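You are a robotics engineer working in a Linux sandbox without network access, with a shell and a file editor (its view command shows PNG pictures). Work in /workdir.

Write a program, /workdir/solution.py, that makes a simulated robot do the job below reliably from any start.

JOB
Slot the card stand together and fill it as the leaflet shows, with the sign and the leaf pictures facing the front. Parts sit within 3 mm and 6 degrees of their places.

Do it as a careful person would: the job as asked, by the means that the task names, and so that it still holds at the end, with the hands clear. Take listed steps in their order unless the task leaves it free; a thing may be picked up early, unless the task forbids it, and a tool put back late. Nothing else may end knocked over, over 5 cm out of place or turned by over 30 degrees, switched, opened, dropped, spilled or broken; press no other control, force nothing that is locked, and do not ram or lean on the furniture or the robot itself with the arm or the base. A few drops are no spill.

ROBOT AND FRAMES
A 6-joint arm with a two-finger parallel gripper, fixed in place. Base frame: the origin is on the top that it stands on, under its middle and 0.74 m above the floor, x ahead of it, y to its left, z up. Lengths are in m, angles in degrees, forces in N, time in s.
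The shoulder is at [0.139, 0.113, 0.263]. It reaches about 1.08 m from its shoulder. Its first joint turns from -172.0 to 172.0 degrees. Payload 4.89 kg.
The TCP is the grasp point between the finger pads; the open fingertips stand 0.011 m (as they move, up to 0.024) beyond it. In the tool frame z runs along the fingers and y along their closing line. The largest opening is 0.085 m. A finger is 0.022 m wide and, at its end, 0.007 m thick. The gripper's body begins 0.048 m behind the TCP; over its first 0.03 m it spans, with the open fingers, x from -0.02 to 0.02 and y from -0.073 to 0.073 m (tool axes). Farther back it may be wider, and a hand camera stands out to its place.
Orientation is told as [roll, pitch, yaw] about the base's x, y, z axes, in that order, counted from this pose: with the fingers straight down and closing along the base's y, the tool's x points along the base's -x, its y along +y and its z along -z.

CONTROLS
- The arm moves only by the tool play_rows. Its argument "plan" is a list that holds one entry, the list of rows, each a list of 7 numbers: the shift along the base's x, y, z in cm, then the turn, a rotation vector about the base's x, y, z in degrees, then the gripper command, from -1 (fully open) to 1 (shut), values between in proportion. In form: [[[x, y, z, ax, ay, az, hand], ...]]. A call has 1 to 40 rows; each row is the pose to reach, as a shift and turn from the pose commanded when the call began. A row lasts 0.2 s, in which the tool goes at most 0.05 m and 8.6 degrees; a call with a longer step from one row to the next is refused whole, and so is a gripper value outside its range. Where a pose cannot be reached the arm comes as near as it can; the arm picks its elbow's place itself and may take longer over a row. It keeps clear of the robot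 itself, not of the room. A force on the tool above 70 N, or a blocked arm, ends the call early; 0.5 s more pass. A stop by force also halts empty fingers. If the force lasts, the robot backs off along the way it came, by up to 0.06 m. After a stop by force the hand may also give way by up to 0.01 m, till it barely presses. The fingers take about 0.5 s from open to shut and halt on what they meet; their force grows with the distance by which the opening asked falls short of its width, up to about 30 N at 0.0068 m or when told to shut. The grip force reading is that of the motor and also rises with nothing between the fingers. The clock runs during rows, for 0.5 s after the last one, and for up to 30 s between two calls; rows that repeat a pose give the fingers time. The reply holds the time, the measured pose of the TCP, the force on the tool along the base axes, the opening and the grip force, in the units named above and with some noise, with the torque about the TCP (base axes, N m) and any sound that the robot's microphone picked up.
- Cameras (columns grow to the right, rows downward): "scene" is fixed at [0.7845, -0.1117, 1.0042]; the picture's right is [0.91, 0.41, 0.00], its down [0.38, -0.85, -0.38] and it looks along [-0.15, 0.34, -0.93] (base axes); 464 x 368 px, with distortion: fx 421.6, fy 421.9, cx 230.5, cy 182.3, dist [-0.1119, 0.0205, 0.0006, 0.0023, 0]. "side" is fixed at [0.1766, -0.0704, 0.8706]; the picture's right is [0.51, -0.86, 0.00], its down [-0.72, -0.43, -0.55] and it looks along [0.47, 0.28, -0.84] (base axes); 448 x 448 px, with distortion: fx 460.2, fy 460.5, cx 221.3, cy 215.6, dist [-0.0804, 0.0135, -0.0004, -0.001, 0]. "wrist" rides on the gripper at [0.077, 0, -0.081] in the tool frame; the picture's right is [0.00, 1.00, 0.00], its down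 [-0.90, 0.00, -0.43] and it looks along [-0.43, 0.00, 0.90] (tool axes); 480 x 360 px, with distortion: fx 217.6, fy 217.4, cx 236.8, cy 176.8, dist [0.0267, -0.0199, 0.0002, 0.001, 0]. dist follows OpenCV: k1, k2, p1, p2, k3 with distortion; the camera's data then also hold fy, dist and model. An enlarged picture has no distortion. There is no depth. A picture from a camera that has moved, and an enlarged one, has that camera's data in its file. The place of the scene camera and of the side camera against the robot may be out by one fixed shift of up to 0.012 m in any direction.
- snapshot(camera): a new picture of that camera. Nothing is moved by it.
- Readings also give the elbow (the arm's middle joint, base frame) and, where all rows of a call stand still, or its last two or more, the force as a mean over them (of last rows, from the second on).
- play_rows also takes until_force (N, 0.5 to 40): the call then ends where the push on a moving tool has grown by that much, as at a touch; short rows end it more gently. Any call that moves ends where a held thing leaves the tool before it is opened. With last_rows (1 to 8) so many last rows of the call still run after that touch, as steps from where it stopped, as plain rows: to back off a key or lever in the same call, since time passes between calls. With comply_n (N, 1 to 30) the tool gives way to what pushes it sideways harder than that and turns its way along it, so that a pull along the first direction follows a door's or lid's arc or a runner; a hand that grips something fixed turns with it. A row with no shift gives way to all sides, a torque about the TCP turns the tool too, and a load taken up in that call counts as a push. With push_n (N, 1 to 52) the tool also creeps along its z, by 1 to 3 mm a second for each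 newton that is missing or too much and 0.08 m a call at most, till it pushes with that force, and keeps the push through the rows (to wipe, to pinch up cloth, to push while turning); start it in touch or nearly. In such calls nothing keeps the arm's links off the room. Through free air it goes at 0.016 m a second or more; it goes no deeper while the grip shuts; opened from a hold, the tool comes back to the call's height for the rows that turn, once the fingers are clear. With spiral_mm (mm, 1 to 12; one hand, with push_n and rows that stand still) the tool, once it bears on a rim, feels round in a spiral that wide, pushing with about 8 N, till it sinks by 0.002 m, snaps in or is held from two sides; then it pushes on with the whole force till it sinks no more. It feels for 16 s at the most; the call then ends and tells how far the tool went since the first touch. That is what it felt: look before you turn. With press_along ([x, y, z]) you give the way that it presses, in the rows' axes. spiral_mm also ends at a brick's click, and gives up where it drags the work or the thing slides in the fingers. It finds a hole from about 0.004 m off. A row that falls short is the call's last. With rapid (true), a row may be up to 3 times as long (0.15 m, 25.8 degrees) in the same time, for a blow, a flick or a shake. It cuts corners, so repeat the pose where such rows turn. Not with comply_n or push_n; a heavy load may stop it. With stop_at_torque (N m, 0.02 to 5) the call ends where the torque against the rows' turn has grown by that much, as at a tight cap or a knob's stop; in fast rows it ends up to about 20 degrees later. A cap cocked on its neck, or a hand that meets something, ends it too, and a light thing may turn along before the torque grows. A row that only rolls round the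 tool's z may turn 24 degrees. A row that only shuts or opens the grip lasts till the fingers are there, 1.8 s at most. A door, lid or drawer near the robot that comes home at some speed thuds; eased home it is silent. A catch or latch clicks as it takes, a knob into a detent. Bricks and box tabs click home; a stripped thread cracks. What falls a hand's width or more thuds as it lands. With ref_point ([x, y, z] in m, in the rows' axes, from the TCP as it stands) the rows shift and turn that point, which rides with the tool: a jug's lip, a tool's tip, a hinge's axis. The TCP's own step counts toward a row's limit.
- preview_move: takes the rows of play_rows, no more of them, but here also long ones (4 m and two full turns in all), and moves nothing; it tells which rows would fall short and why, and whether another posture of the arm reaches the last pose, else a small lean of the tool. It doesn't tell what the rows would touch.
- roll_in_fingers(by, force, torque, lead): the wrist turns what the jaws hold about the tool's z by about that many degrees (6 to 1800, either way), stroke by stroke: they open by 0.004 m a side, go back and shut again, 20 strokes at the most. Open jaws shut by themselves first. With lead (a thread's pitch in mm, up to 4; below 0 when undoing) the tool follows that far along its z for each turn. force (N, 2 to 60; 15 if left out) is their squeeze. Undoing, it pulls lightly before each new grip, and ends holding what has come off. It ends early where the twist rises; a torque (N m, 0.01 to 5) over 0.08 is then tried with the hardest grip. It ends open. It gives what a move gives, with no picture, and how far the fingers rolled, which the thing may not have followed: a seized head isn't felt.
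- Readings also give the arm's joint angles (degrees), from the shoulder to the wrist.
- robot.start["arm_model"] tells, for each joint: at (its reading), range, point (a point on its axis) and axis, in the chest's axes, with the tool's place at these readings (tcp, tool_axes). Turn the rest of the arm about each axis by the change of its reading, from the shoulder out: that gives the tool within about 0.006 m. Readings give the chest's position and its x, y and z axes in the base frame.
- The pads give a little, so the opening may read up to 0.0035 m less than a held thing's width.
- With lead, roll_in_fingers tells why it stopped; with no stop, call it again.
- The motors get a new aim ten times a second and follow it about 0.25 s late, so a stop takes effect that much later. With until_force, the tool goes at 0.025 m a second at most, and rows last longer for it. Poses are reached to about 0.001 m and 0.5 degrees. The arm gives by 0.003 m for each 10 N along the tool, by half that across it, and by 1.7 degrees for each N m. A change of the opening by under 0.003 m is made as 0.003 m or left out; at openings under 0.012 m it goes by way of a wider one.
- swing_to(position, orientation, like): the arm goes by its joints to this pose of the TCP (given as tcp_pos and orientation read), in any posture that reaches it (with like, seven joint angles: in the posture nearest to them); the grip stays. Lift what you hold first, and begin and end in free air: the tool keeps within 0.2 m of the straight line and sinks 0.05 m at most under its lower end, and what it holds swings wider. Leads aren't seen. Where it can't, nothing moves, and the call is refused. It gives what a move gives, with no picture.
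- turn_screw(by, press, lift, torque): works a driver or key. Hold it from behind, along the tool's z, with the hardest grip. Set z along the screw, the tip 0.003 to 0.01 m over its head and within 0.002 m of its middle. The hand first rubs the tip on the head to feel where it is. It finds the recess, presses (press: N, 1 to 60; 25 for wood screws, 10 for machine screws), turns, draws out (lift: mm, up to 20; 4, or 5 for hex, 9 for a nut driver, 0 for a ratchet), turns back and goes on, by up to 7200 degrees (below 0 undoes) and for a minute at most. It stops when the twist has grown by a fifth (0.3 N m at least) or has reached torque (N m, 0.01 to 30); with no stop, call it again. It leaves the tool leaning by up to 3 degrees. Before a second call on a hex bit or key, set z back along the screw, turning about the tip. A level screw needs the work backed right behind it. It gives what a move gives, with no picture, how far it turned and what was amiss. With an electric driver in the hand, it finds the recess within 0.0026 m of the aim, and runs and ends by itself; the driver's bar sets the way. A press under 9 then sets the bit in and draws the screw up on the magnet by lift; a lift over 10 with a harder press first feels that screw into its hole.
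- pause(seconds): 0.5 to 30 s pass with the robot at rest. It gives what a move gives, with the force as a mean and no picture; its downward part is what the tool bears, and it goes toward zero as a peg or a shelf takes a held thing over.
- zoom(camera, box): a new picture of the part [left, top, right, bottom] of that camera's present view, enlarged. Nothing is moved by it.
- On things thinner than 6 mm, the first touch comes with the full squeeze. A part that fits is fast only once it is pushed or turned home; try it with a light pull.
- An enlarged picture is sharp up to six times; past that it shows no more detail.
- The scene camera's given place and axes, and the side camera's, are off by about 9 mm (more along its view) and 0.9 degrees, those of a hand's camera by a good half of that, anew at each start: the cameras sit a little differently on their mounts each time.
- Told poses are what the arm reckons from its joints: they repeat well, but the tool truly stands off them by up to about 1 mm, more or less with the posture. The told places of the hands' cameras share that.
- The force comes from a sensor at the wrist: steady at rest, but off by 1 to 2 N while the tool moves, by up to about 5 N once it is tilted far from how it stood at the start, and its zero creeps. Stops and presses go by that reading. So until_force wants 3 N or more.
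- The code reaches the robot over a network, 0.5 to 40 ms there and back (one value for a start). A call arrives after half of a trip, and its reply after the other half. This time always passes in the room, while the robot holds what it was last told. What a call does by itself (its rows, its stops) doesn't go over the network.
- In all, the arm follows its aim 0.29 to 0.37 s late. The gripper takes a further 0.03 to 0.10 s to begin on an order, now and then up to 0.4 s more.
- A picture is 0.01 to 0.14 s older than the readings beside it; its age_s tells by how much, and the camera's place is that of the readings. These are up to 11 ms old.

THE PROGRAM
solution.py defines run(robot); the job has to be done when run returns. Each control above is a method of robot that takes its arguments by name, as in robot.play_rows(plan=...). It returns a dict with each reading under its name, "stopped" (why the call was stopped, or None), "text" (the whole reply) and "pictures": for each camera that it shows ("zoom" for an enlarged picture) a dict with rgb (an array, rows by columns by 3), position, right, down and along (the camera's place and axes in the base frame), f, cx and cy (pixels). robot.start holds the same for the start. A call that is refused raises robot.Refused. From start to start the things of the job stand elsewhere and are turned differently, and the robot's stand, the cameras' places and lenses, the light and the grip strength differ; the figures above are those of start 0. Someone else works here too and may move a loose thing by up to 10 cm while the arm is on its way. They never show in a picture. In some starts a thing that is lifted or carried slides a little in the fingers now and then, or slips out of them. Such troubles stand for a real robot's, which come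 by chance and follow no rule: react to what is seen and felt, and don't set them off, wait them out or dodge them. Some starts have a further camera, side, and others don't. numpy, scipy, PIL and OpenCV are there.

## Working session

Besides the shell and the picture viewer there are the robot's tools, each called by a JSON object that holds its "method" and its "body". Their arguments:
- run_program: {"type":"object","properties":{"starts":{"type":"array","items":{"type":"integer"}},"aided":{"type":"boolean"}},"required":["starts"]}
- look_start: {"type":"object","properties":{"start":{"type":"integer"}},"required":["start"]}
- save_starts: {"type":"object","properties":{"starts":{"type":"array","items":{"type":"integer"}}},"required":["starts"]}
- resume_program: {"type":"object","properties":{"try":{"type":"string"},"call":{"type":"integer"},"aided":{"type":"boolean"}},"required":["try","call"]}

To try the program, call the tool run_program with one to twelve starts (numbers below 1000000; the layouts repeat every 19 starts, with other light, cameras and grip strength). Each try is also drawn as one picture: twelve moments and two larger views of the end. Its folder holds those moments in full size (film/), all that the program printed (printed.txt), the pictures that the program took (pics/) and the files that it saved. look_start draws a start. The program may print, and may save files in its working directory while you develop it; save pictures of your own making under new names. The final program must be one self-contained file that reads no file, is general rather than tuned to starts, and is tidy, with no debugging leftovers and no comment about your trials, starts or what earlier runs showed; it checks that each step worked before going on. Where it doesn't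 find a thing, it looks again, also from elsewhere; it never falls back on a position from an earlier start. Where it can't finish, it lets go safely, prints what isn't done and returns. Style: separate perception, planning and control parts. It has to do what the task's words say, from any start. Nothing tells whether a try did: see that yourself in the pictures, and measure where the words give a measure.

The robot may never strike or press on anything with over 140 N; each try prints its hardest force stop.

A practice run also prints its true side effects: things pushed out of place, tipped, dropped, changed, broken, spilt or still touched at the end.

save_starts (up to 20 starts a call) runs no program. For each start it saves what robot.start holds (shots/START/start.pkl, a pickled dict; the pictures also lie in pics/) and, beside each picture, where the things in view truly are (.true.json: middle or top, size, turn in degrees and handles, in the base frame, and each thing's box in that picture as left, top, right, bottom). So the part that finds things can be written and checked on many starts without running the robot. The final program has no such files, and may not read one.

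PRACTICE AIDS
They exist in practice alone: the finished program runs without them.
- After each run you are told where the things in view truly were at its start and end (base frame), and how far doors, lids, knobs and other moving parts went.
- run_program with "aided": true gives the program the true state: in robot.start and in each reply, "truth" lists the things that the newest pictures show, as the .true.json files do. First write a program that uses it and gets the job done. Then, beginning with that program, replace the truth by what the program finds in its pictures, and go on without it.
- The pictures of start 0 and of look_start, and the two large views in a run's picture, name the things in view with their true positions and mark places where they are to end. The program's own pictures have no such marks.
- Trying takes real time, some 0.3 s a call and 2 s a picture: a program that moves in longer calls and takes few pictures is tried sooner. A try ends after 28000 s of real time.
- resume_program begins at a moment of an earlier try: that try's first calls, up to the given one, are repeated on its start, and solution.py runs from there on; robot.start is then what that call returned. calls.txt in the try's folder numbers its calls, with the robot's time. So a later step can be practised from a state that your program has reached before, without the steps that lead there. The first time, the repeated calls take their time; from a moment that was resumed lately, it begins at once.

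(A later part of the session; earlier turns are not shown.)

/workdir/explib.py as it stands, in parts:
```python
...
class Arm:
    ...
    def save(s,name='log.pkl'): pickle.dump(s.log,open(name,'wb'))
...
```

{"method": "run_program", "body": {"starts": [3000,3001,3002,3003,3004,3005,3006,3007,3008,3009,3010,3011]}}

```text
start 3000: the program ran to its end; ended at 497 s after 270 calls; force stops 0; side effects: none; picture: runs/048_start3000/film.png
truly, at the start (base frame, m): stand base middle [0.76, 0.23, 0.024], turned 0.0 degrees; stepped side middle [0.625, 0.208, 0.075], turned 0.0 degrees; stepped side middle [0.57, 0.208, 0.075], turned 0.0 degrees; sign rail middle [0.465, 0.082, 0.039], turned 0.0 degrees; plain rail middle [0.465, 0.142, 0.039], turned 0.0 degrees; plain rail middle [0.465, 0.202, 0.039], turned 0.0 degrees; plain rail middle [0.465, 0.262, 0.039], turned 0.0 degrees; plain rail middle [0.465, 0.322, 0.039], turned 0.0 degrees; red card box middle [1.065, 0.137, 0.048], turned 0.0 degrees; yellow card box middle [0.925, 0.267, 0.048], turned 0.0 degrees; green card box middle [0.925, 0.137, 0.048], turned 0.0 degrees; purple card box middle [1.065, 0.267, 0.048], turned 0.0 degrees
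truly, at the end (base frame, m): stand base middle [0.76, 0.23, 0.024], turned 0.0 degrees; stepped side middle [0.796, 0.237, 0.094], turned 0.0 degrees; stepped side middle [0.724, 0.237, 0.094], turned 0.0 degrees; sign rail middle [0.76, 0.184, 0.07], turned 0.0 degrees; plain rail middle [0.76, 0.236, 0.11], turned 0.0 degrees; plain rail middle [0.76, 0.21, 0.09], turned 0.0 degrees; plain rail middle [0.761, 0.262, 0.13], turned 0.0 degrees; plain rail middle [0.761, 0.288, 0.15], turned 0.0 degrees; red card box middle [0.761, 0.197, 0.119], turned 0.0 degrees; yellow card box middle [0.761, 0.224, 0.139], turned 0.0 degrees; green card box middle [0.76, 0.249, 0.159], turned 0.0 degrees; purple card box middle [0.761, 0.275, 0.179], turned 0.0 degrees

start 3001: the program ran to its end; ended at 496 s after 270 calls; force stops 0; side effects: none; picture: runs/048_start3001/film.png
truly, at the start (base frame, m): stand base middle [0.76, 0.23, 0.024], turned 0.0 degrees; stepped side middle [0.625, 0.208, 0.075], turned 0.0 degrees; stepped side middle [0.57, 0.208, 0.075], turned 0.0 degrees; sign rail middle [0.465, 0.082, 0.039], turned 0.0 degrees; plain rail middle [0.465, 0.142, 0.039], turned 0.0 degrees; plain rail middle [0.465, 0.202, 0.039], turned 0.0 degrees; plain rail middle [0.465, 0.262, 0.039], turned 0.0 degrees; plain rail middle [0.465, 0.322, 0.039], turned 0.0 degrees; red card box middle [1.065, 0.137, 0.048], turned 0.0 degrees; yellow card box middle [0.925, 0.267, 0.048], turned 0.0 degrees; green card box middle [0.925, 0.137, 0.048], turned 0.0 degrees; purple card box middle [1.065, 0.267, 0.048], turned 0.0 degrees
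truly, at the end (base frame, m): stand base middle [0.76, 0.23, 0.024], turned 0.0 degrees; stepped side middle [0.797, 0.237, 0.094], turned 0.0 degrees; stepped side middle [0.724, 0.237, 0.094], turned 0.0 degrees; sign rail middle [0.761, 0.184, 0.07], turned 0.0 degrees; plain rail middle [0.761, 0.236, 0.11], turned 0.0 degrees; plain rail middle [0.761, 0.262, 0.13], turned 0.0 degrees; plain rail middle [0.761, 0.21, 0.09], turned 0.0 degrees; plain rail middle [0.76, 0.288, 0.15], turned 0.0 degrees; red card box middle [0.761, 0.197, 0.119], turned 0.0 degrees; yellow card box middle [0.759, 0.224, 0.139], turned 0.0 degrees; green card box middle [0.761, 0.248, 0.159], turned 0.0 degrees; purple card box middle [0.76, 0.275, 0.179], turned 0.0 degrees

start 3002: the program ran to its end; ended at 484 s after 277 calls; force stops 0; side effects: none; picture: runs/048_start3002/film.png
truly, at the start (base frame, m): stand base middle [0.66, 0.231, 0.024], turned 0.0 degrees; stepped side middle [0.525, 0.208, 0.075], turned 0.0 degrees; stepped side middle [0.47, 0.208, 0.075], turned 0.0 degrees; sign rail middle [0.365, 0.082, 0.039], turned 0.0 degrees; plain rail middle [0.365, 0.142, 0.039], turned 0.0 degrees; plain rail middle [0.365, 0.202, 0.039], turned 0.0 degrees; plain rail middle [0.365, 0.262, 0.039], turned 0.0 degrees; plain rail middle [0.365, 0.322, 0.039], turned 0.0 degrees; red card box middle [0.965, 0.137, 0.048], turned 0.0 degrees; yellow card box middle [0.825, 0.267, 0.048], turned 0.0 degrees; green card box middle [0.825, 0.137, 0.048], turned 0.0 degrees; purple card box middle [0.965, 0.267, 0.048], turned 0.0 degrees
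truly, at the end (base frame, m): stand base middle [0.66, 0.23, 0.024], turned 0.0 degrees; stepped side middle [0.696, 0.237, 0.094], turned 0.0 degrees; stepped side middle [0.624, 0.237, 0.094], turned 0.0 degrees; sign rail middle [0.66, 0.184, 0.07], turned 0.0 degrees; plain rail middle [0.66, 0.21, 0.09], turned 0.0 degrees; plain rail middle [0.66, 0.236, 0.11], turned 0.0 degrees; plain rail middle [0.66, 0.262, 0.13], turned 0.0 degrees; plain rail middle [0.66, 0.288, 0.15], turned 0.0 degrees; red card box middle [0.661, 0.196, 0.119], turned 0.0 degrees; yellow card box middle [0.66, 0.224, 0.139], turned 0.0 degrees; green card box middle [0.661, 0.249, 0.159], turned 0.0 degrees; purple card box middle [0.662, 0.274, 0.179], turned -1.0 degrees

start 3003: the program ran to its end; ended at 492 s after 269 calls; force stops 0; side effects: none; picture: runs/048_start3003/film.png
truly, at the start (base frame, m): stand base middle [0.76, 0.23, 0.024], turned 0.0 degrees; stepped side middle [0.625, 0.208, 0.075], turned 0.0 degrees; stepped side middle [0.57, 0.208, 0.075], turned 0.0 degrees; sign rail middle [0.465, 0.082, 0.039], turned 0.0 degrees; plain rail middle [0.465, 0.142, 0.039], turned 0.0 degrees; plain rail middle [0.465, 0.202, 0.039], turned 0.0 degrees; plain rail middle [0.465, 0.262, 0.039], turned 0.0 degrees; plain rail middle [0.465, 0.322, 0.039], turned 0.0 degrees; red card box middle [1.065, 0.137, 0.048], turned 0.0 degrees; yellow card box middle [0.925, 0.267, 0.048], turned 0.0 degrees; green card box middle [0.925, 0.137, 0.048], turned 0.0 degrees; purple card box middle [1.065, 0.267, 0.048], turned 0.0 degrees; red leaf blotter middle [0.237, 0.275, 0.024], turned 0.0 degrees; green leaf blotter middle [0.237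, 0.373, 0.024], turned 0.0 degrees; felt pad middle [0.237, 0.177, 0.024], turned 0.0 degrees; wing nut middle [0.108, 0.18, 0.019], turned 90.0 degrees
truly, at the end (base frame, m): stand base middle [0.76, 0.23, 0.024], turned 0.0 degrees; stepped side middle [0.796, 0.237, 0.094], turned 0.0 degrees; stepped side middle [0.724, 0.237, 0.094], turned 0.0 degrees; sign rail middle [0.76, 0.185, 0.07], turned 0.0 degrees; plain rail middle [0.76, 0.21, 0.09], turned 0.0 degrees; plain rail middle [0.76, 0.236, 0.11], turned 0.0 degrees; plain rail middle [0.76, 0.262, 0.13], turned 0.0 degrees; plain rail middle [0.76, 0.288, 0.15], turned 0.0 degrees; red card box middle [0.761, 0.198, 0.119], turned 0.0 degrees; yellow card box middle [0.761, 0.222, 0.139], turned 0.0 degrees; green card box middle [0.76, 0.249, 0.159], turned 0.0 degrees; purple card box middle [0.76, 0.275, 0.179], turned 0.0 degrees; red leaf blotter middle [0.237, 0.275, 0.024], turned 0.0 degrees; green leaf blotter middle [0.237, 0.373, 0.024], turned 0.0 degrees; felt pad middle [0.237, 0.177, 0.024], turned 0.0 degrees; wing nut middle [0.108, 0.18, 0.019], turned 90.0 degrees

start 3004: the program ran to its end; ended at 506 s after 282 calls; force stops 0; side effects: none; picture: runs/048_start3004/film.png
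truly, at the start (base frame, m): stand base middle [0.76, 0.23, 0.024], turned 0.0 degrees; stepped side middle [0.625, 0.208, 0.075], turned 0.0 degrees; stepped side middle [0.57, 0.208, 0.075], turned 0.0 degrees; sign rail middle [0.465, 0.082, 0.039], turned 0.0 degrees; plain rail middle [0.465, 0.142, 0.039], turned 0.0 degrees; plain rail middle [0.465, 0.202, 0.039], turned 0.0 degrees; plain rail middle [0.465, 0.262, 0.039], turned 0.0 degrees; plain rail middle [0.465, 0.322, 0.039], turned 0.0 degrees; red card box middle [1.065, 0.137, 0.048], turned 0.0 degrees; yellow card box middle [0.925, 0.267, 0.048], turned 0.0 degrees; green card box middle [0.925, 0.137, 0.048], turned 0.0 degrees; purple card box middle [1.065, 0.267, 0.048], turned 0.0 degrees
truly, at the end (base frame, m): stand base middle [0.76, 0.23, 0.024], turned 0.0 degrees; stepped side middle [0.796, 0.237, 0.094], turned 0.0 degrees; stepped side middle [0.724, 0.237, 0.094], turned 0.0 degrees; sign rail middle [0.76, 0.184, 0.07], turned 0.0 degrees; plain rail middle [0.761, 0.21, 0.09], turned 0.0 degrees; plain rail middle [0.761, 0.236, 0.11], turned 0.0 degrees; plain rail middle [0.761, 0.262, 0.13], turned 0.0 degrees; plain rail middle [0.76, 0.288, 0.15], turned 0.0 degrees; red card box middle [0.761, 0.197, 0.119], turned 0.0 degrees; yellow card box middle [0.761, 0.223, 0.139], turned 0.0 degrees; green card box middle [0.76, 0.249, 0.159], turned 0.0 degrees; purple card box middle [0.761, 0.275, 0.179], turned 0.0 degrees

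start 3005: the program ran to its end; ended at 554 s after 297 calls; force stops 0; side effects: none; picture: runs/048_start3005/film.png
truly, at the start (base frame, m): stand base middle [0.76, 0.231, 0.024], turned 0.0 degrees; stepped side middle [0.625, 0.208, 0.075], turned 0.0 degrees; stepped side middle [0.57, 0.208, 0.075], turned 0.0 degrees; sign rail middle [0.465, 0.082, 0.039], turned 0.0 degrees; plain rail middle [0.465, 0.142, 0.039], turned 0.0 degrees; plain rail middle [0.465, 0.202, 0.039], turned 0.0 degrees; plain rail middle [0.465, 0.262, 0.039], turned 0.0 degrees; plain rail middle [0.465, 0.322, 0.039], turned 0.0 degrees; red card box middle [1.065, 0.137, 0.048], turned 0.0 degrees; yellow card box middle [0.925, 0.267, 0.048], turned 0.0 degrees; green card box middle [0.925, 0.137, 0.048], turned 0.0 degrees; purple card box middle [1.065, 0.267, 0.048], turned 0.0 degrees; felt pad middle [0.237, 0.177, 0.024], turned 0.0 degrees
truly, at the end (base frame, m): stand base middle [0.76, 0.23, 0.024], turned 0.0 degrees; stepped side middle [0.796, 0.238, 0.094], turned 0.0 degrees; stepped side middle [0.724, 0.238, 0.094], turned 0.0 degrees; sign rail middle [0.76, 0.184, 0.07], turned 0.0 degrees; plain rail middle [0.76, 0.21, 0.09], turned 0.0 degrees; plain rail middle [0.76, 0.236, 0.11], turned 0.0 degrees; plain rail middle [0.76, 0.262, 0.13], turned 0.0 degrees; plain rail middle [0.76, 0.288, 0.15], turned 0.0 degrees; red card box middle [0.76, 0.197, 0.119], turned 0.0 degrees; yellow card box middle [0.76, 0.223, 0.139], turned 0.0 degrees; green card box middle [0.76, 0.25, 0.159], turned 0.0 degrees; purple card box middle [0.758, 0.276, 0.179], turned 0.0 degrees; felt pad middle [0.237, 0.177, 0.024], turned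 0.0 degrees
Setback: stopped in row 12: the held thing left the tool; the commanded pose is now the measured one

start 3006: the program ran to its end; ended at 488 s after 275 calls; force stops 0; side effects: none; picture: runs/048_start3006/film.png
truly, at the start (base frame, m): stand base middle [0.71, 0.23, 0.024], turned 0.0 degrees; stepped side middle [0.575, 0.208, 0.075], turned 0.0 degrees; stepped side middle [0.52, 0.208, 0.075], turned 0.0 degrees; sign rail middle [0.415, 0.082, 0.039], turned 0.0 degrees; plain rail middle [0.415, 0.142, 0.039], turned 0.0 degrees; plain rail middle [0.415, 0.202, 0.039], turned 0.0 degrees; plain rail middle [0.415, 0.262, 0.039], turned 0.0 degrees; plain rail middle [0.415, 0.322, 0.039], turned 0.0 degrees; red card box middle [1.015, 0.137, 0.048], turned 0.0 degrees; yellow card box middle [0.875, 0.267, 0.048], turned 0.0 degrees; green card box middle [0.875, 0.137, 0.048], turned 0.0 degrees; purple card box middle [1.015, 0.267, 0.048], turned 0.0 degrees; green leaf blotter middle [0.187, 0.373, 0.024], turned 0.0 degrees; leaf press leaflet middle [-0.025, 0.564, 0.133], turned 0.0 degrees; red leaf blotter middle [0.187, 0.275, 0.024], turned 0.0 degrees; card stand leaflet middle [0.619, 0.513, 0.133], turned 0.0 degrees
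truly, at the end (base frame, m): stand base middle [0.71, 0.23, 0.024], turned 0.0 degrees; stepped side middle [0.746, 0.237, 0.094], turned 0.0 degrees; stepped side middle [0.674, 0.237, 0.094], turned 0.0 degrees; sign rail middle [0.71, 0.184, 0.07], turned 0.0 degrees; plain rail middle [0.71, 0.236, 0.11], turned 0.0 degrees; plain rail middle [0.71, 0.21, 0.09], turned 0.0 degrees; plain rail middle [0.71, 0.262, 0.13], turned 0.0 degrees; plain rail middle [0.71, 0.288, 0.15], turned 0.0 degrees; red card box middle [0.711, 0.196, 0.119], turned 0.0 degrees; yellow card box middle [0.709, 0.224, 0.139], turned 0.0 degrees; green card box middle [0.712, 0.248, 0.159], turned 0.0 degrees; purple card box middle [0.711, 0.274, 0.179], turned 0.0 degrees; green leaf blotter middle [0.187, 0.373, 0.024], turned 0.0 degrees; leaf press leaflet middle [-0.025, 0.564, 0.133], turned 0.0 degrees; red leaf blotter middle [0.187, 0.275, 0.024], turned 0.0 degrees; card stand leaflet middle [0.619, 0.513, 0.133], turned 0.0 degrees

start 3007: the program ran to its end; ended at 639 s after 340 calls; force stops 0; side effects: none; picture: runs/048_start3007/film.png
truly, at the start (base frame, m): stand base middle [0.63, -0.322, 0.024], turned -45.0 degrees; stepped side middle [0.518, -0.243, 0.075], turned -45.0 degrees; stepped side middle [0.479, -0.204, 0.075], turned -45.0 degrees; sign rail middle [0.316, -0.22, 0.039], turned -45.0 degrees; plain rail middle [0.358, -0.177, 0.039], turned -45.0 degrees; plain rail middle [0.4, -0.135, 0.039], turned -45.0 degrees; plain rail middle [0.443, -0.092, 0.039], turned -45.0 degrees; plain rail middle [0.485, -0.049, 0.039], turned -45.0 degrees; red card box middle [0.78, -0.603, 0.048], turned -45.0 degrees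; yellow card box middle [0.773, -0.412, 0.048], turned -45.0 degrees; green card box middle [0.681, -0.505, 0.048], turned -45.0 degrees; purple card box middle [0.872, -0.511, 0.048], turned -45.0 degrees; red leaf blotter middle [0.291, 0.098, 0.024], turned -45.0 degrees; felt pad middle [0.222, 0.028, 0.024], turned -45.0 degrees; card stand leaflet middle [0.76, -0.035, 0.133], turned -37.0 degrees; green leaf blotter middle [0.361, 0.167, 0.024], turned -45.0 degrees
truly, at the end (base frame, m): stand base middle [0.631, -0.322, 0.024], turned -45.0 degrees; stepped side middle [0.661, -0.342, 0.094], turned -45.0 degrees; stepped side middle [0.61, -0.292, 0.094], turned -45.0 degrees; sign rail middle [0.598, -0.355, 0.07], turned -45.0 degrees; plain rail middle [0.653, -0.299, 0.13], turned -45.0 degrees; plain rail middle [0.616, -0.336, 0.09], turned -45.0 degrees; plain rail middle [0.635, -0.318, 0.11], turned -45.0 degrees; plain rail middle [0.672, -0.281, 0.15], turned -45.0 degrees; red card box middle [0.607, -0.346, 0.119], turned -45.0 degrees; yellow card box middle [0.625, -0.328, 0.139], turned -45.0 degrees; green card box middle [0.643, -0.31, 0.159], turned -45.0 degrees; purple card box middle [0.662, -0.291, 0.179], turned -45.0 degrees; red leaf blotter middle [0.291, 0.098, 0.024], turned -45.0 degrees; felt pad middle [0.222, 0.028, 0.024], turned -45.0 degrees; card stand leaflet middle [0.76, -0.035, 0.133], turned -37.0 degrees; green leaf blotter middle [0.361, 0.167, 0.024], turned -45.0 degrees
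Setback: stopped in row 5: the held thing left the tool; the commanded pose is now the measured one
Setback: stopped in row 7: the held thing left the tool; the commanded pose is now the measured one

start 3008: the program ran to its end; ended at 475 s after 271 calls; force stops 0; side effects: none; picture: runs/048_start3008/film.png
truly, at the start (base frame, m): stand base middle [0.624, -0.316, 0.024], turned -44.0 degrees; stepped side middle [0.511, -0.239, 0.075], turned -44.0 degrees; stepped side middle [0.471, -0.201, 0.075], turned -44.0 degrees; sign rail middle [0.308, -0.22, 0.039], turned -44.0 degrees; plain rail middle [0.35, -0.176, 0.039], turned -44.0 degrees; plain rail middle [0.391, -0.133, 0.039], turned -44.0 degrees; plain rail middle [0.433, -0.09, 0.039], turned -44.0 degrees; plain rail middle [0.474, -0.046, 0.039], turned -44.0 degrees; red card box middle [0.78, -0.595, 0.048], turned -44.0 degrees; yellow card box middle [0.769, -0.404, 0.048], turned -44.0 degrees; green card box middle [0.679, -0.498, 0.048], turned -44.0 degrees; purple card box middle [0.87, -0.501, 0.048], turned -44.0 degrees; grey project board middle [0.608, -0.333, 0.014], turned -44.0 degrees; card stand leaflet middle [0.885, -0.18, 0.133], turned -42.0 degrees
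truly, at the end (base frame, m): stand base middle [0.624, -0.317, 0.024], turned -44.0 degrees; stepped side middle [0.656, -0.336, 0.094], turned -44.0 degrees; stepped side middle [0.603, -0.287, 0.094], turned -44.0 degrees; sign rail middle [0.593, -0.35, 0.07], turned -44.0 degrees; plain rail middle [0.611, -0.331, 0.09], turned -44.0 degrees; plain rail middle [0.629, -0.312, 0.11], turned -44.0 degrees; plain rail middle [0.647, -0.294, 0.13], turned -44.0 degrees; plain rail middle [0.664, -0.274, 0.15], turned -44.0 degrees; red card box middle [0.602, -0.341, 0.119], turned -44.0 degrees; yellow card box middle [0.62, -0.322, 0.139], turned -44.0 degrees; green card box middle [0.638, -0.303, 0.159], turned -44.0 degrees; purple card box middle [0.656, -0.285, 0.179], turned -44.0 degrees; grey project board middle [0.608, -0.333, 0.014], turned -44.0 degrees; card stand leaflet middle [0.885, -0.18, 0.133], turned -42.0 degrees

start 3009: the program ran to its end; ended at 481 s after 271 calls; force stops 0; side effects: none; picture: runs/048_start3009/film.png
truly, at the start (base frame, m): stand base middle [0.636, -0.311, 0.024], turned -45.0 degrees; stepped side middle [0.524, -0.231, 0.075], turned -45.0 degrees; stepped side middle [0.486, -0.192, 0.075], turned -45.0 degrees; sign rail middle [0.322, -0.207, 0.039], turned -45.0 degrees; plain rail middle [0.365, -0.165, 0.039], turned -45.0 degrees; plain rail middle [0.407, -0.122, 0.039], turned -45.0 degrees; plain rail middle [0.45, -0.08, 0.039], turned -45.0 degrees; plain rail middle [0.492, -0.038, 0.039], turned -45.0 degrees; red card box middle [0.784, -0.593, 0.048], turned -45.0 degrees; yellow card box middle [0.778, -0.402, 0.048], turned -45.0 degrees; green card box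 middle [0.686, -0.494, 0.048], turned -45.0 degrees; purple card box middle [0.877, -0.502, 0.048], turned -45.0 degrees; grey project board middle [0.619, -0.328, 0.014], turned -45.0 degrees
truly, at the end (base frame, m): stand base middle [0.636, -0.311, 0.024], turned -45.0 degrees; stepped side middle [0.666, -0.332, 0.094], turned -45.0 degrees; stepped side middle [0.615, -0.281, 0.094], turned -45.0 degrees; sign rail middle [0.603, -0.344, 0.07], turned -45.0 degrees; plain rail middle [0.621, -0.326, 0.09], turned -45.0 degrees; plain rail middle [0.64, -0.307, 0.11], turned -45.0 degrees; plain rail middle [0.658, -0.289, 0.13], turned -45.0 degrees; plain rail middle [0.677, -0.27, 0.15], turned -45.0 degrees; red card box middle [0.614, -0.336, 0.119], turned -45.0 degrees; yellow card box middle [0.63, -0.316, 0.139], turned -45.0 degrees; green card box middle [0.65, -0.298, 0.159], turned -45.0 degrees; purple card box middle [0.669, -0.28, 0.179], turned -45.0 degrees; grey project board middle [0.619, -0.328, 0.014], turned -45.0 degrees

start 3010: the program ran to its end; ended at 490 s after 269 calls; force stops 0; side effects: none; picture: runs/048_start3010/film.png
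truly, at the start (base frame, m): stand base middle [0.76, 0.23, 0.024], turned 0.0 degrees; stepped side middle [0.625, 0.208, 0.075], turned 0.0 degrees; stepped side middle [0.57, 0.208, 0.075], turned 0.0 degrees; sign rail middle [0.465, 0.082, 0.039], turned 0.0 degrees; plain rail middle [0.465, 0.142, 0.039], turned 0.0 degrees; plain rail middle [0.465, 0.202, 0.039], turned 0.0 degrees; plain rail middle [0.465, 0.262, 0.039], turned 0.0 degrees; plain rail middle [0.465, 0.322, 0.039], turned 0.0 degrees; red card box middle [1.065, 0.137, 0.048], turned 0.0 degrees; yellow card box middle [0.925, 0.267, 0.048], turned 0.0 degrees; green card box middle [0.925, 0.137, 0.048], turned 0.0 degrees; purple card box middle [1.065, 0.267, 0.048], turned 0.0 degrees
truly, at the end (base frame, m): stand base middle [0.76, 0.23, 0.024], turned 0.0 degrees; stepped side middle [0.796, 0.237, 0.094], turned 0.0 degrees; stepped side middle [0.724, 0.237, 0.094], turned 0.0 degrees; sign rail middle [0.76, 0.184, 0.07], turned 0.0 degrees; plain rail middle [0.76, 0.211, 0.09], turned 0.0 degrees; plain rail middle [0.76, 0.237, 0.11], turned 0.0 degrees; plain rail middle [0.76, 0.262, 0.13], turned 0.0 degrees; plain rail middle [0.761, 0.288, 0.15], turned 0.0 degrees; red card box middle [0.76, 0.198, 0.119], turned 0.0 degrees; yellow card box middle [0.762, 0.222, 0.139], turned 0.0 degrees; green card box middle [0.761, 0.248, 0.159], turned 0.0 degrees; purple card box middle [0.761, 0.276, 0.179], turned 0.0 degrees

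start 3011: the program ran to its end; ended at 517 s after 288 calls; force stops 0; side effects: none; picture: runs/048_start3011/film.png
truly, at the start (base frame, m): stand base middle [0.76, 0.23, 0.024], turned 0.0 degrees; stepped side middle [0.625, 0.208, 0.075], turned 0.0 degrees; stepped side middle [0.57, 0.208, 0.075], turned 0.0 degrees; sign rail middle [0.465, 0.082, 0.039], turned 0.0 degrees; plain rail middle [0.465, 0.142, 0.039], turned 0.0 degrees; plain rail middle [0.465, 0.202, 0.039], turned 0.0 degrees; plain rail middle [0.465, 0.262, 0.039], turned 0.0 degrees; plain rail middle [0.465, 0.322, 0.039], turned 0.0 degrees; red card box middle [1.065, 0.137, 0.048], turned 0.0 degrees; yellow card box middle [0.925, 0.267, 0.048], turned 0.0 degrees; green card box middle [0.925, 0.137, 0.048], turned 0.0 degrees; purple card box middle [1.065, 0.267, 0.048], turned 0.0 degrees; green leaf blotter middle [0.237, 0.373, 0.024], turned 0.0 degrees; red leaf blotter middle [0.237, 0.275, 0.024], turned 0.0 degrees; felt pad middle [0.237, 0.177, 0.024], turned 0.0 degrees; wing nut middle [0.108, 0.18, 0.019], turned 90.0 degrees
truly, at the end (base frame, m): stand base middle [0.762, 0.231, 0.024], turned -1.0 degrees; stepped side middle [0.798, 0.238, 0.094], turned -1.0 degrees; stepped side middle [0.726, 0.239, 0.094], turned -1.0 degrees; sign rail middle [0.761, 0.186, 0.07], turned -1.0 degrees; plain rail middle [0.762, 0.238, 0.11], turned -1.0 degrees; plain rail middle [0.762, 0.212, 0.09], turned -1.0 degrees; plain rail middle [0.762, 0.264, 0.13], turned -1.0 degrees; plain rail middle [0.762, 0.29, 0.15], turned -1.0 degrees; red card box middle [0.761, 0.199, 0.119], turned -1.0 degrees; yellow card box middle [0.762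, 0.224, 0.139], turned 0.0 degrees; green card box middle [0.763, 0.252, 0.159], turned 0.0 degrees; purple card box middle [0.763, 0.277, 0.179], turned -1.0 degrees; green leaf blotter middle [0.237, 0.373, 0.024], turned 0.0 degrees; red leaf blotter middle [0.237, 0.275, 0.024], turned 0.0 degrees; felt pad middle [0.237, 0.177, 0.024], turned 0.0 degrees; wing nut middle [0.108, 0.18, 0.019], turned 90.0 degrees
Setback: the plain rail 4 didn't go in
```

```bash
cd /workdir; pkill -f t79; cmp solution.py final_candidate_1.py && echo same; wc -l solution.py; ls runs | tail -14; ls runs/048_start3007
```

```text
same
2357 solution.py
047_start2011
047_start2012
048_start3000
048_start3001
048_start3002
048_start3003
048_start3004
048_start3005
048_start3006
048_start3007
048_start3008
048_start3009
048_start3010
048_start3011
calls.txt
film
film.png
pics
printed.txt
solution.py
```

View /workdir/runs/048_start3007/film.png

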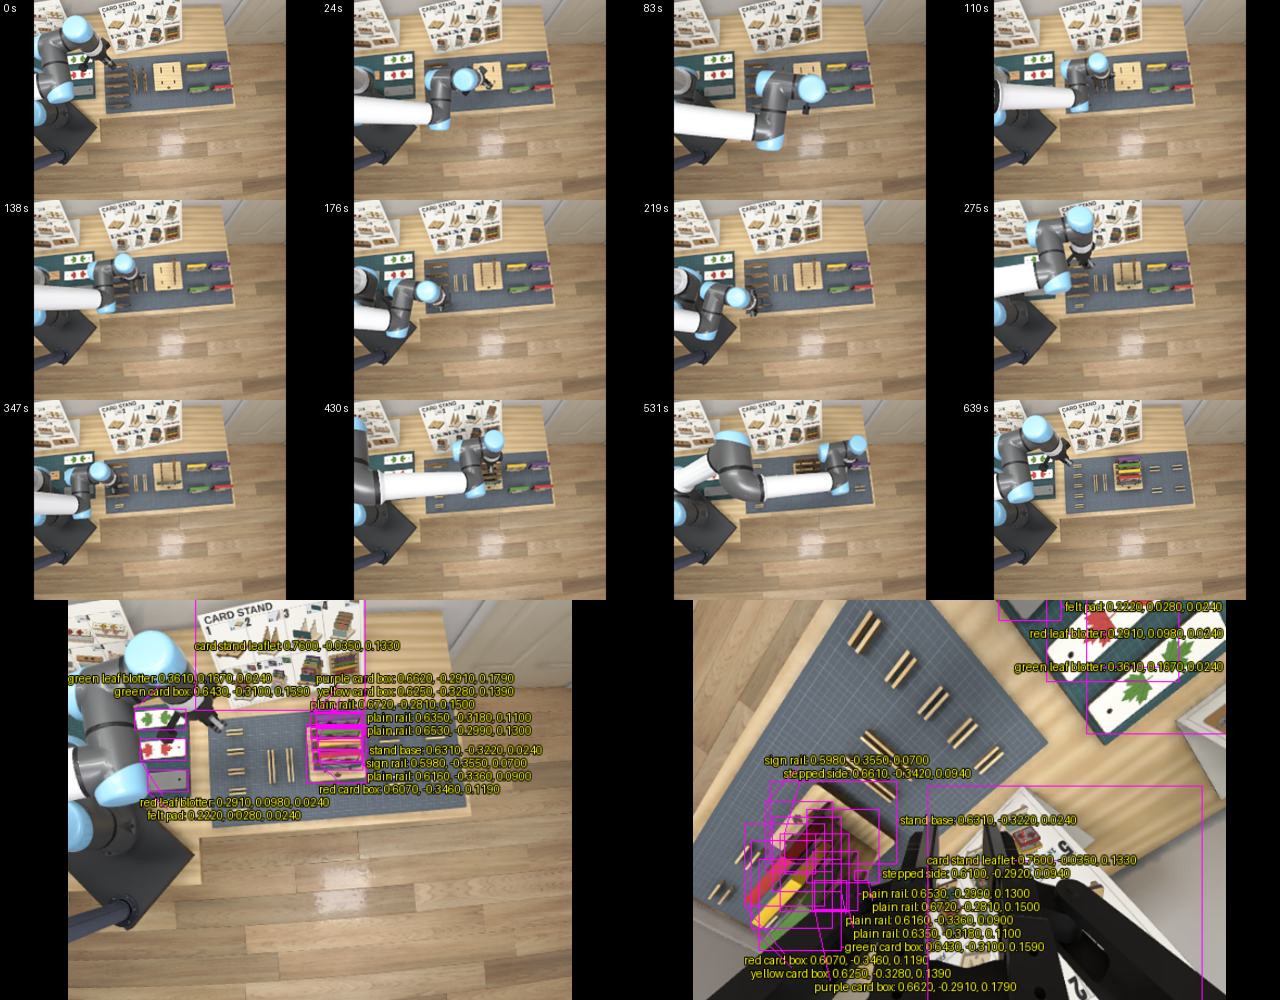

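```bash
cd /workdir; ls runs/048_start3007/pics/*.png | tail -8; cat runs/048_start3007/printed.txt | tail -40; for s in 3000 3001 3002 3003 3004 3005 3006 3007 3008 3009 3010 3011; do echo $s; ls runs/048_start$s/pics/*.png | tail -3 | xargs -n1 basename | tr '\n' ' '; echo; done
```

```text
runs/048_start3007/pics/361_zoom.png
runs/048_start3007/pics/363_zoom.png
runs/048_start3007/pics/364_zoom.png
runs/048_start3007/pics/365_zoom.png
runs/048_start3007/pics/373_zoom.png
runs/048_start3007/pics/376_zoom.png
runs/048_start3007/pics/378_zoom.png
runs/048_start3007/pics/380_zoom.png
Setback: stopped in row 5: the held thing left the tool; the commanded pose is now the measured one
Setback: stopped in row 7: the held thing left the tool; the commanded pose is now the measured one
3000
301_zoom.png 303_zoom.png 306_zoom.png 
3001
303_zoom.png 305_zoom.png 307_zoom.png 
3002
309_zoom.png 311_zoom.png 313_zoom.png 
3003
300_zoom.png 302_zoom.png 305_zoom.png 
3004
314_zoom.png 316_zoom.png 318_zoom.png 
3005
330_zoom.png 332_zoom.png 334_zoom.png 
3006
305_zoom.png 307_zoom.png 310_zoom.png 
3007
376_zoom.png 378_zoom.png 380_zoom.png 
3008
301_zoom.png 303_zoom.png 306_zoom.png 
3009
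301_zoom.png 304_zoom.png 306_zoom.png 
3010
301_zoom.png 303_zoom.png 305_zoom.png 
3011
322_zoom.png 324_zoom.png 326_zoom.png 
```

```bash
cd /workdir; python3 - <<'E'
import glob
from PIL import Image, ImageDraw
tiles=[]
for s in range(3000,3012):
    fs=sorted(glob.glob(f'runs/048_start{s}/pics/*.png'))[-3:]
    for f in fs:
        im=Image.open(f).convert('RGB'); im.thumbnail((300,225))
        t=Image.new('RGB',(300,225)); t.paste(im,(0,0)); ImageDraw.Draw(t).text((2,2),f'{s} {f[-12:-4]}',fill=(255,255,0))
        tiles.append(t)
W=6
sheet=Image.new('RGB',(300*W,225*((len(tiles)+W-1)//W)))
for i,t in enumerate(tiles): sheet.paste(t,(300*(i%W),225*(i//W)))
sheet.save('final_end_sheet.png')
E
```

```text
(no output)
```

View /workdir/final_end_sheet.png

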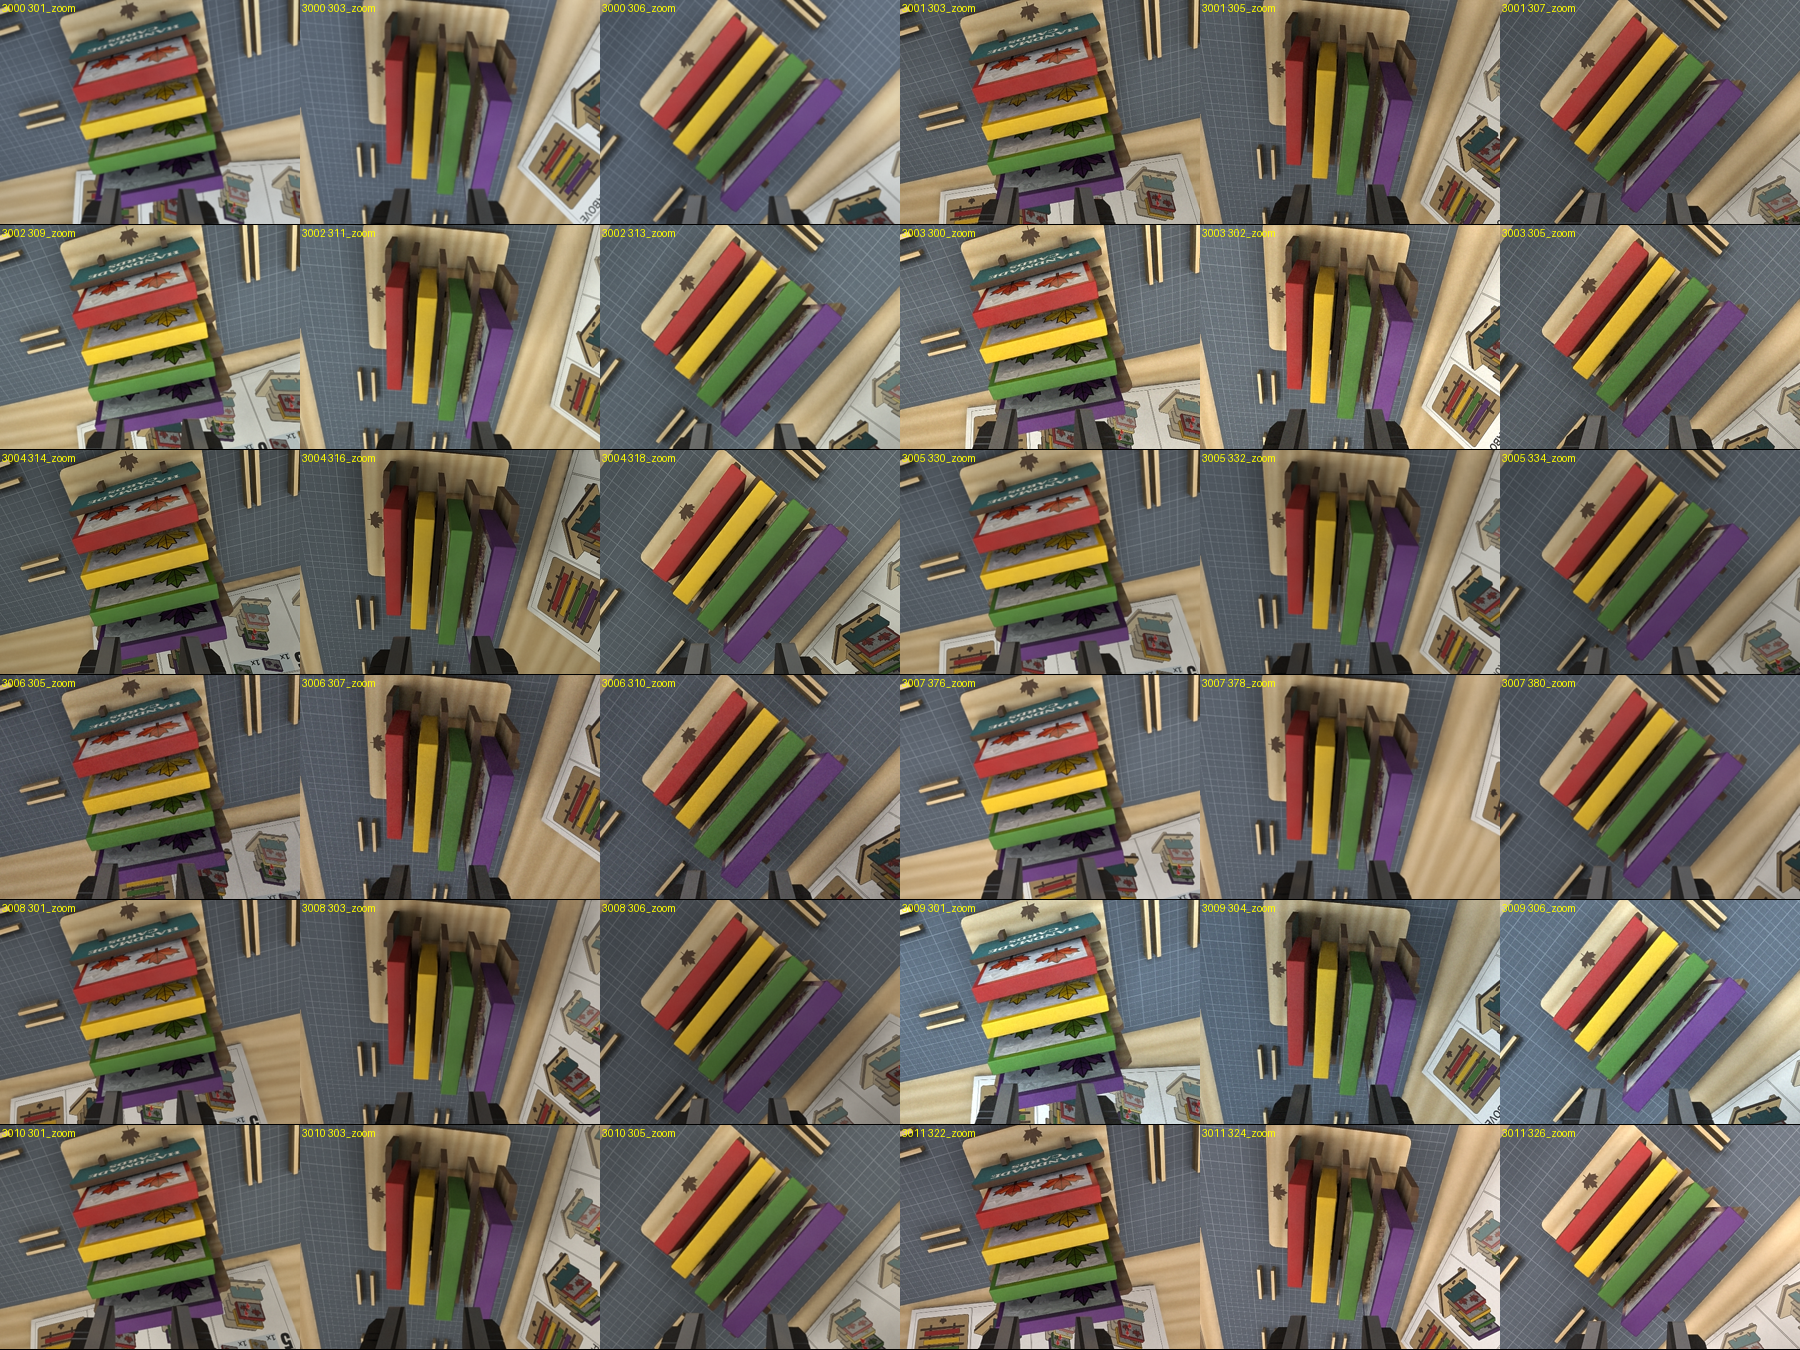

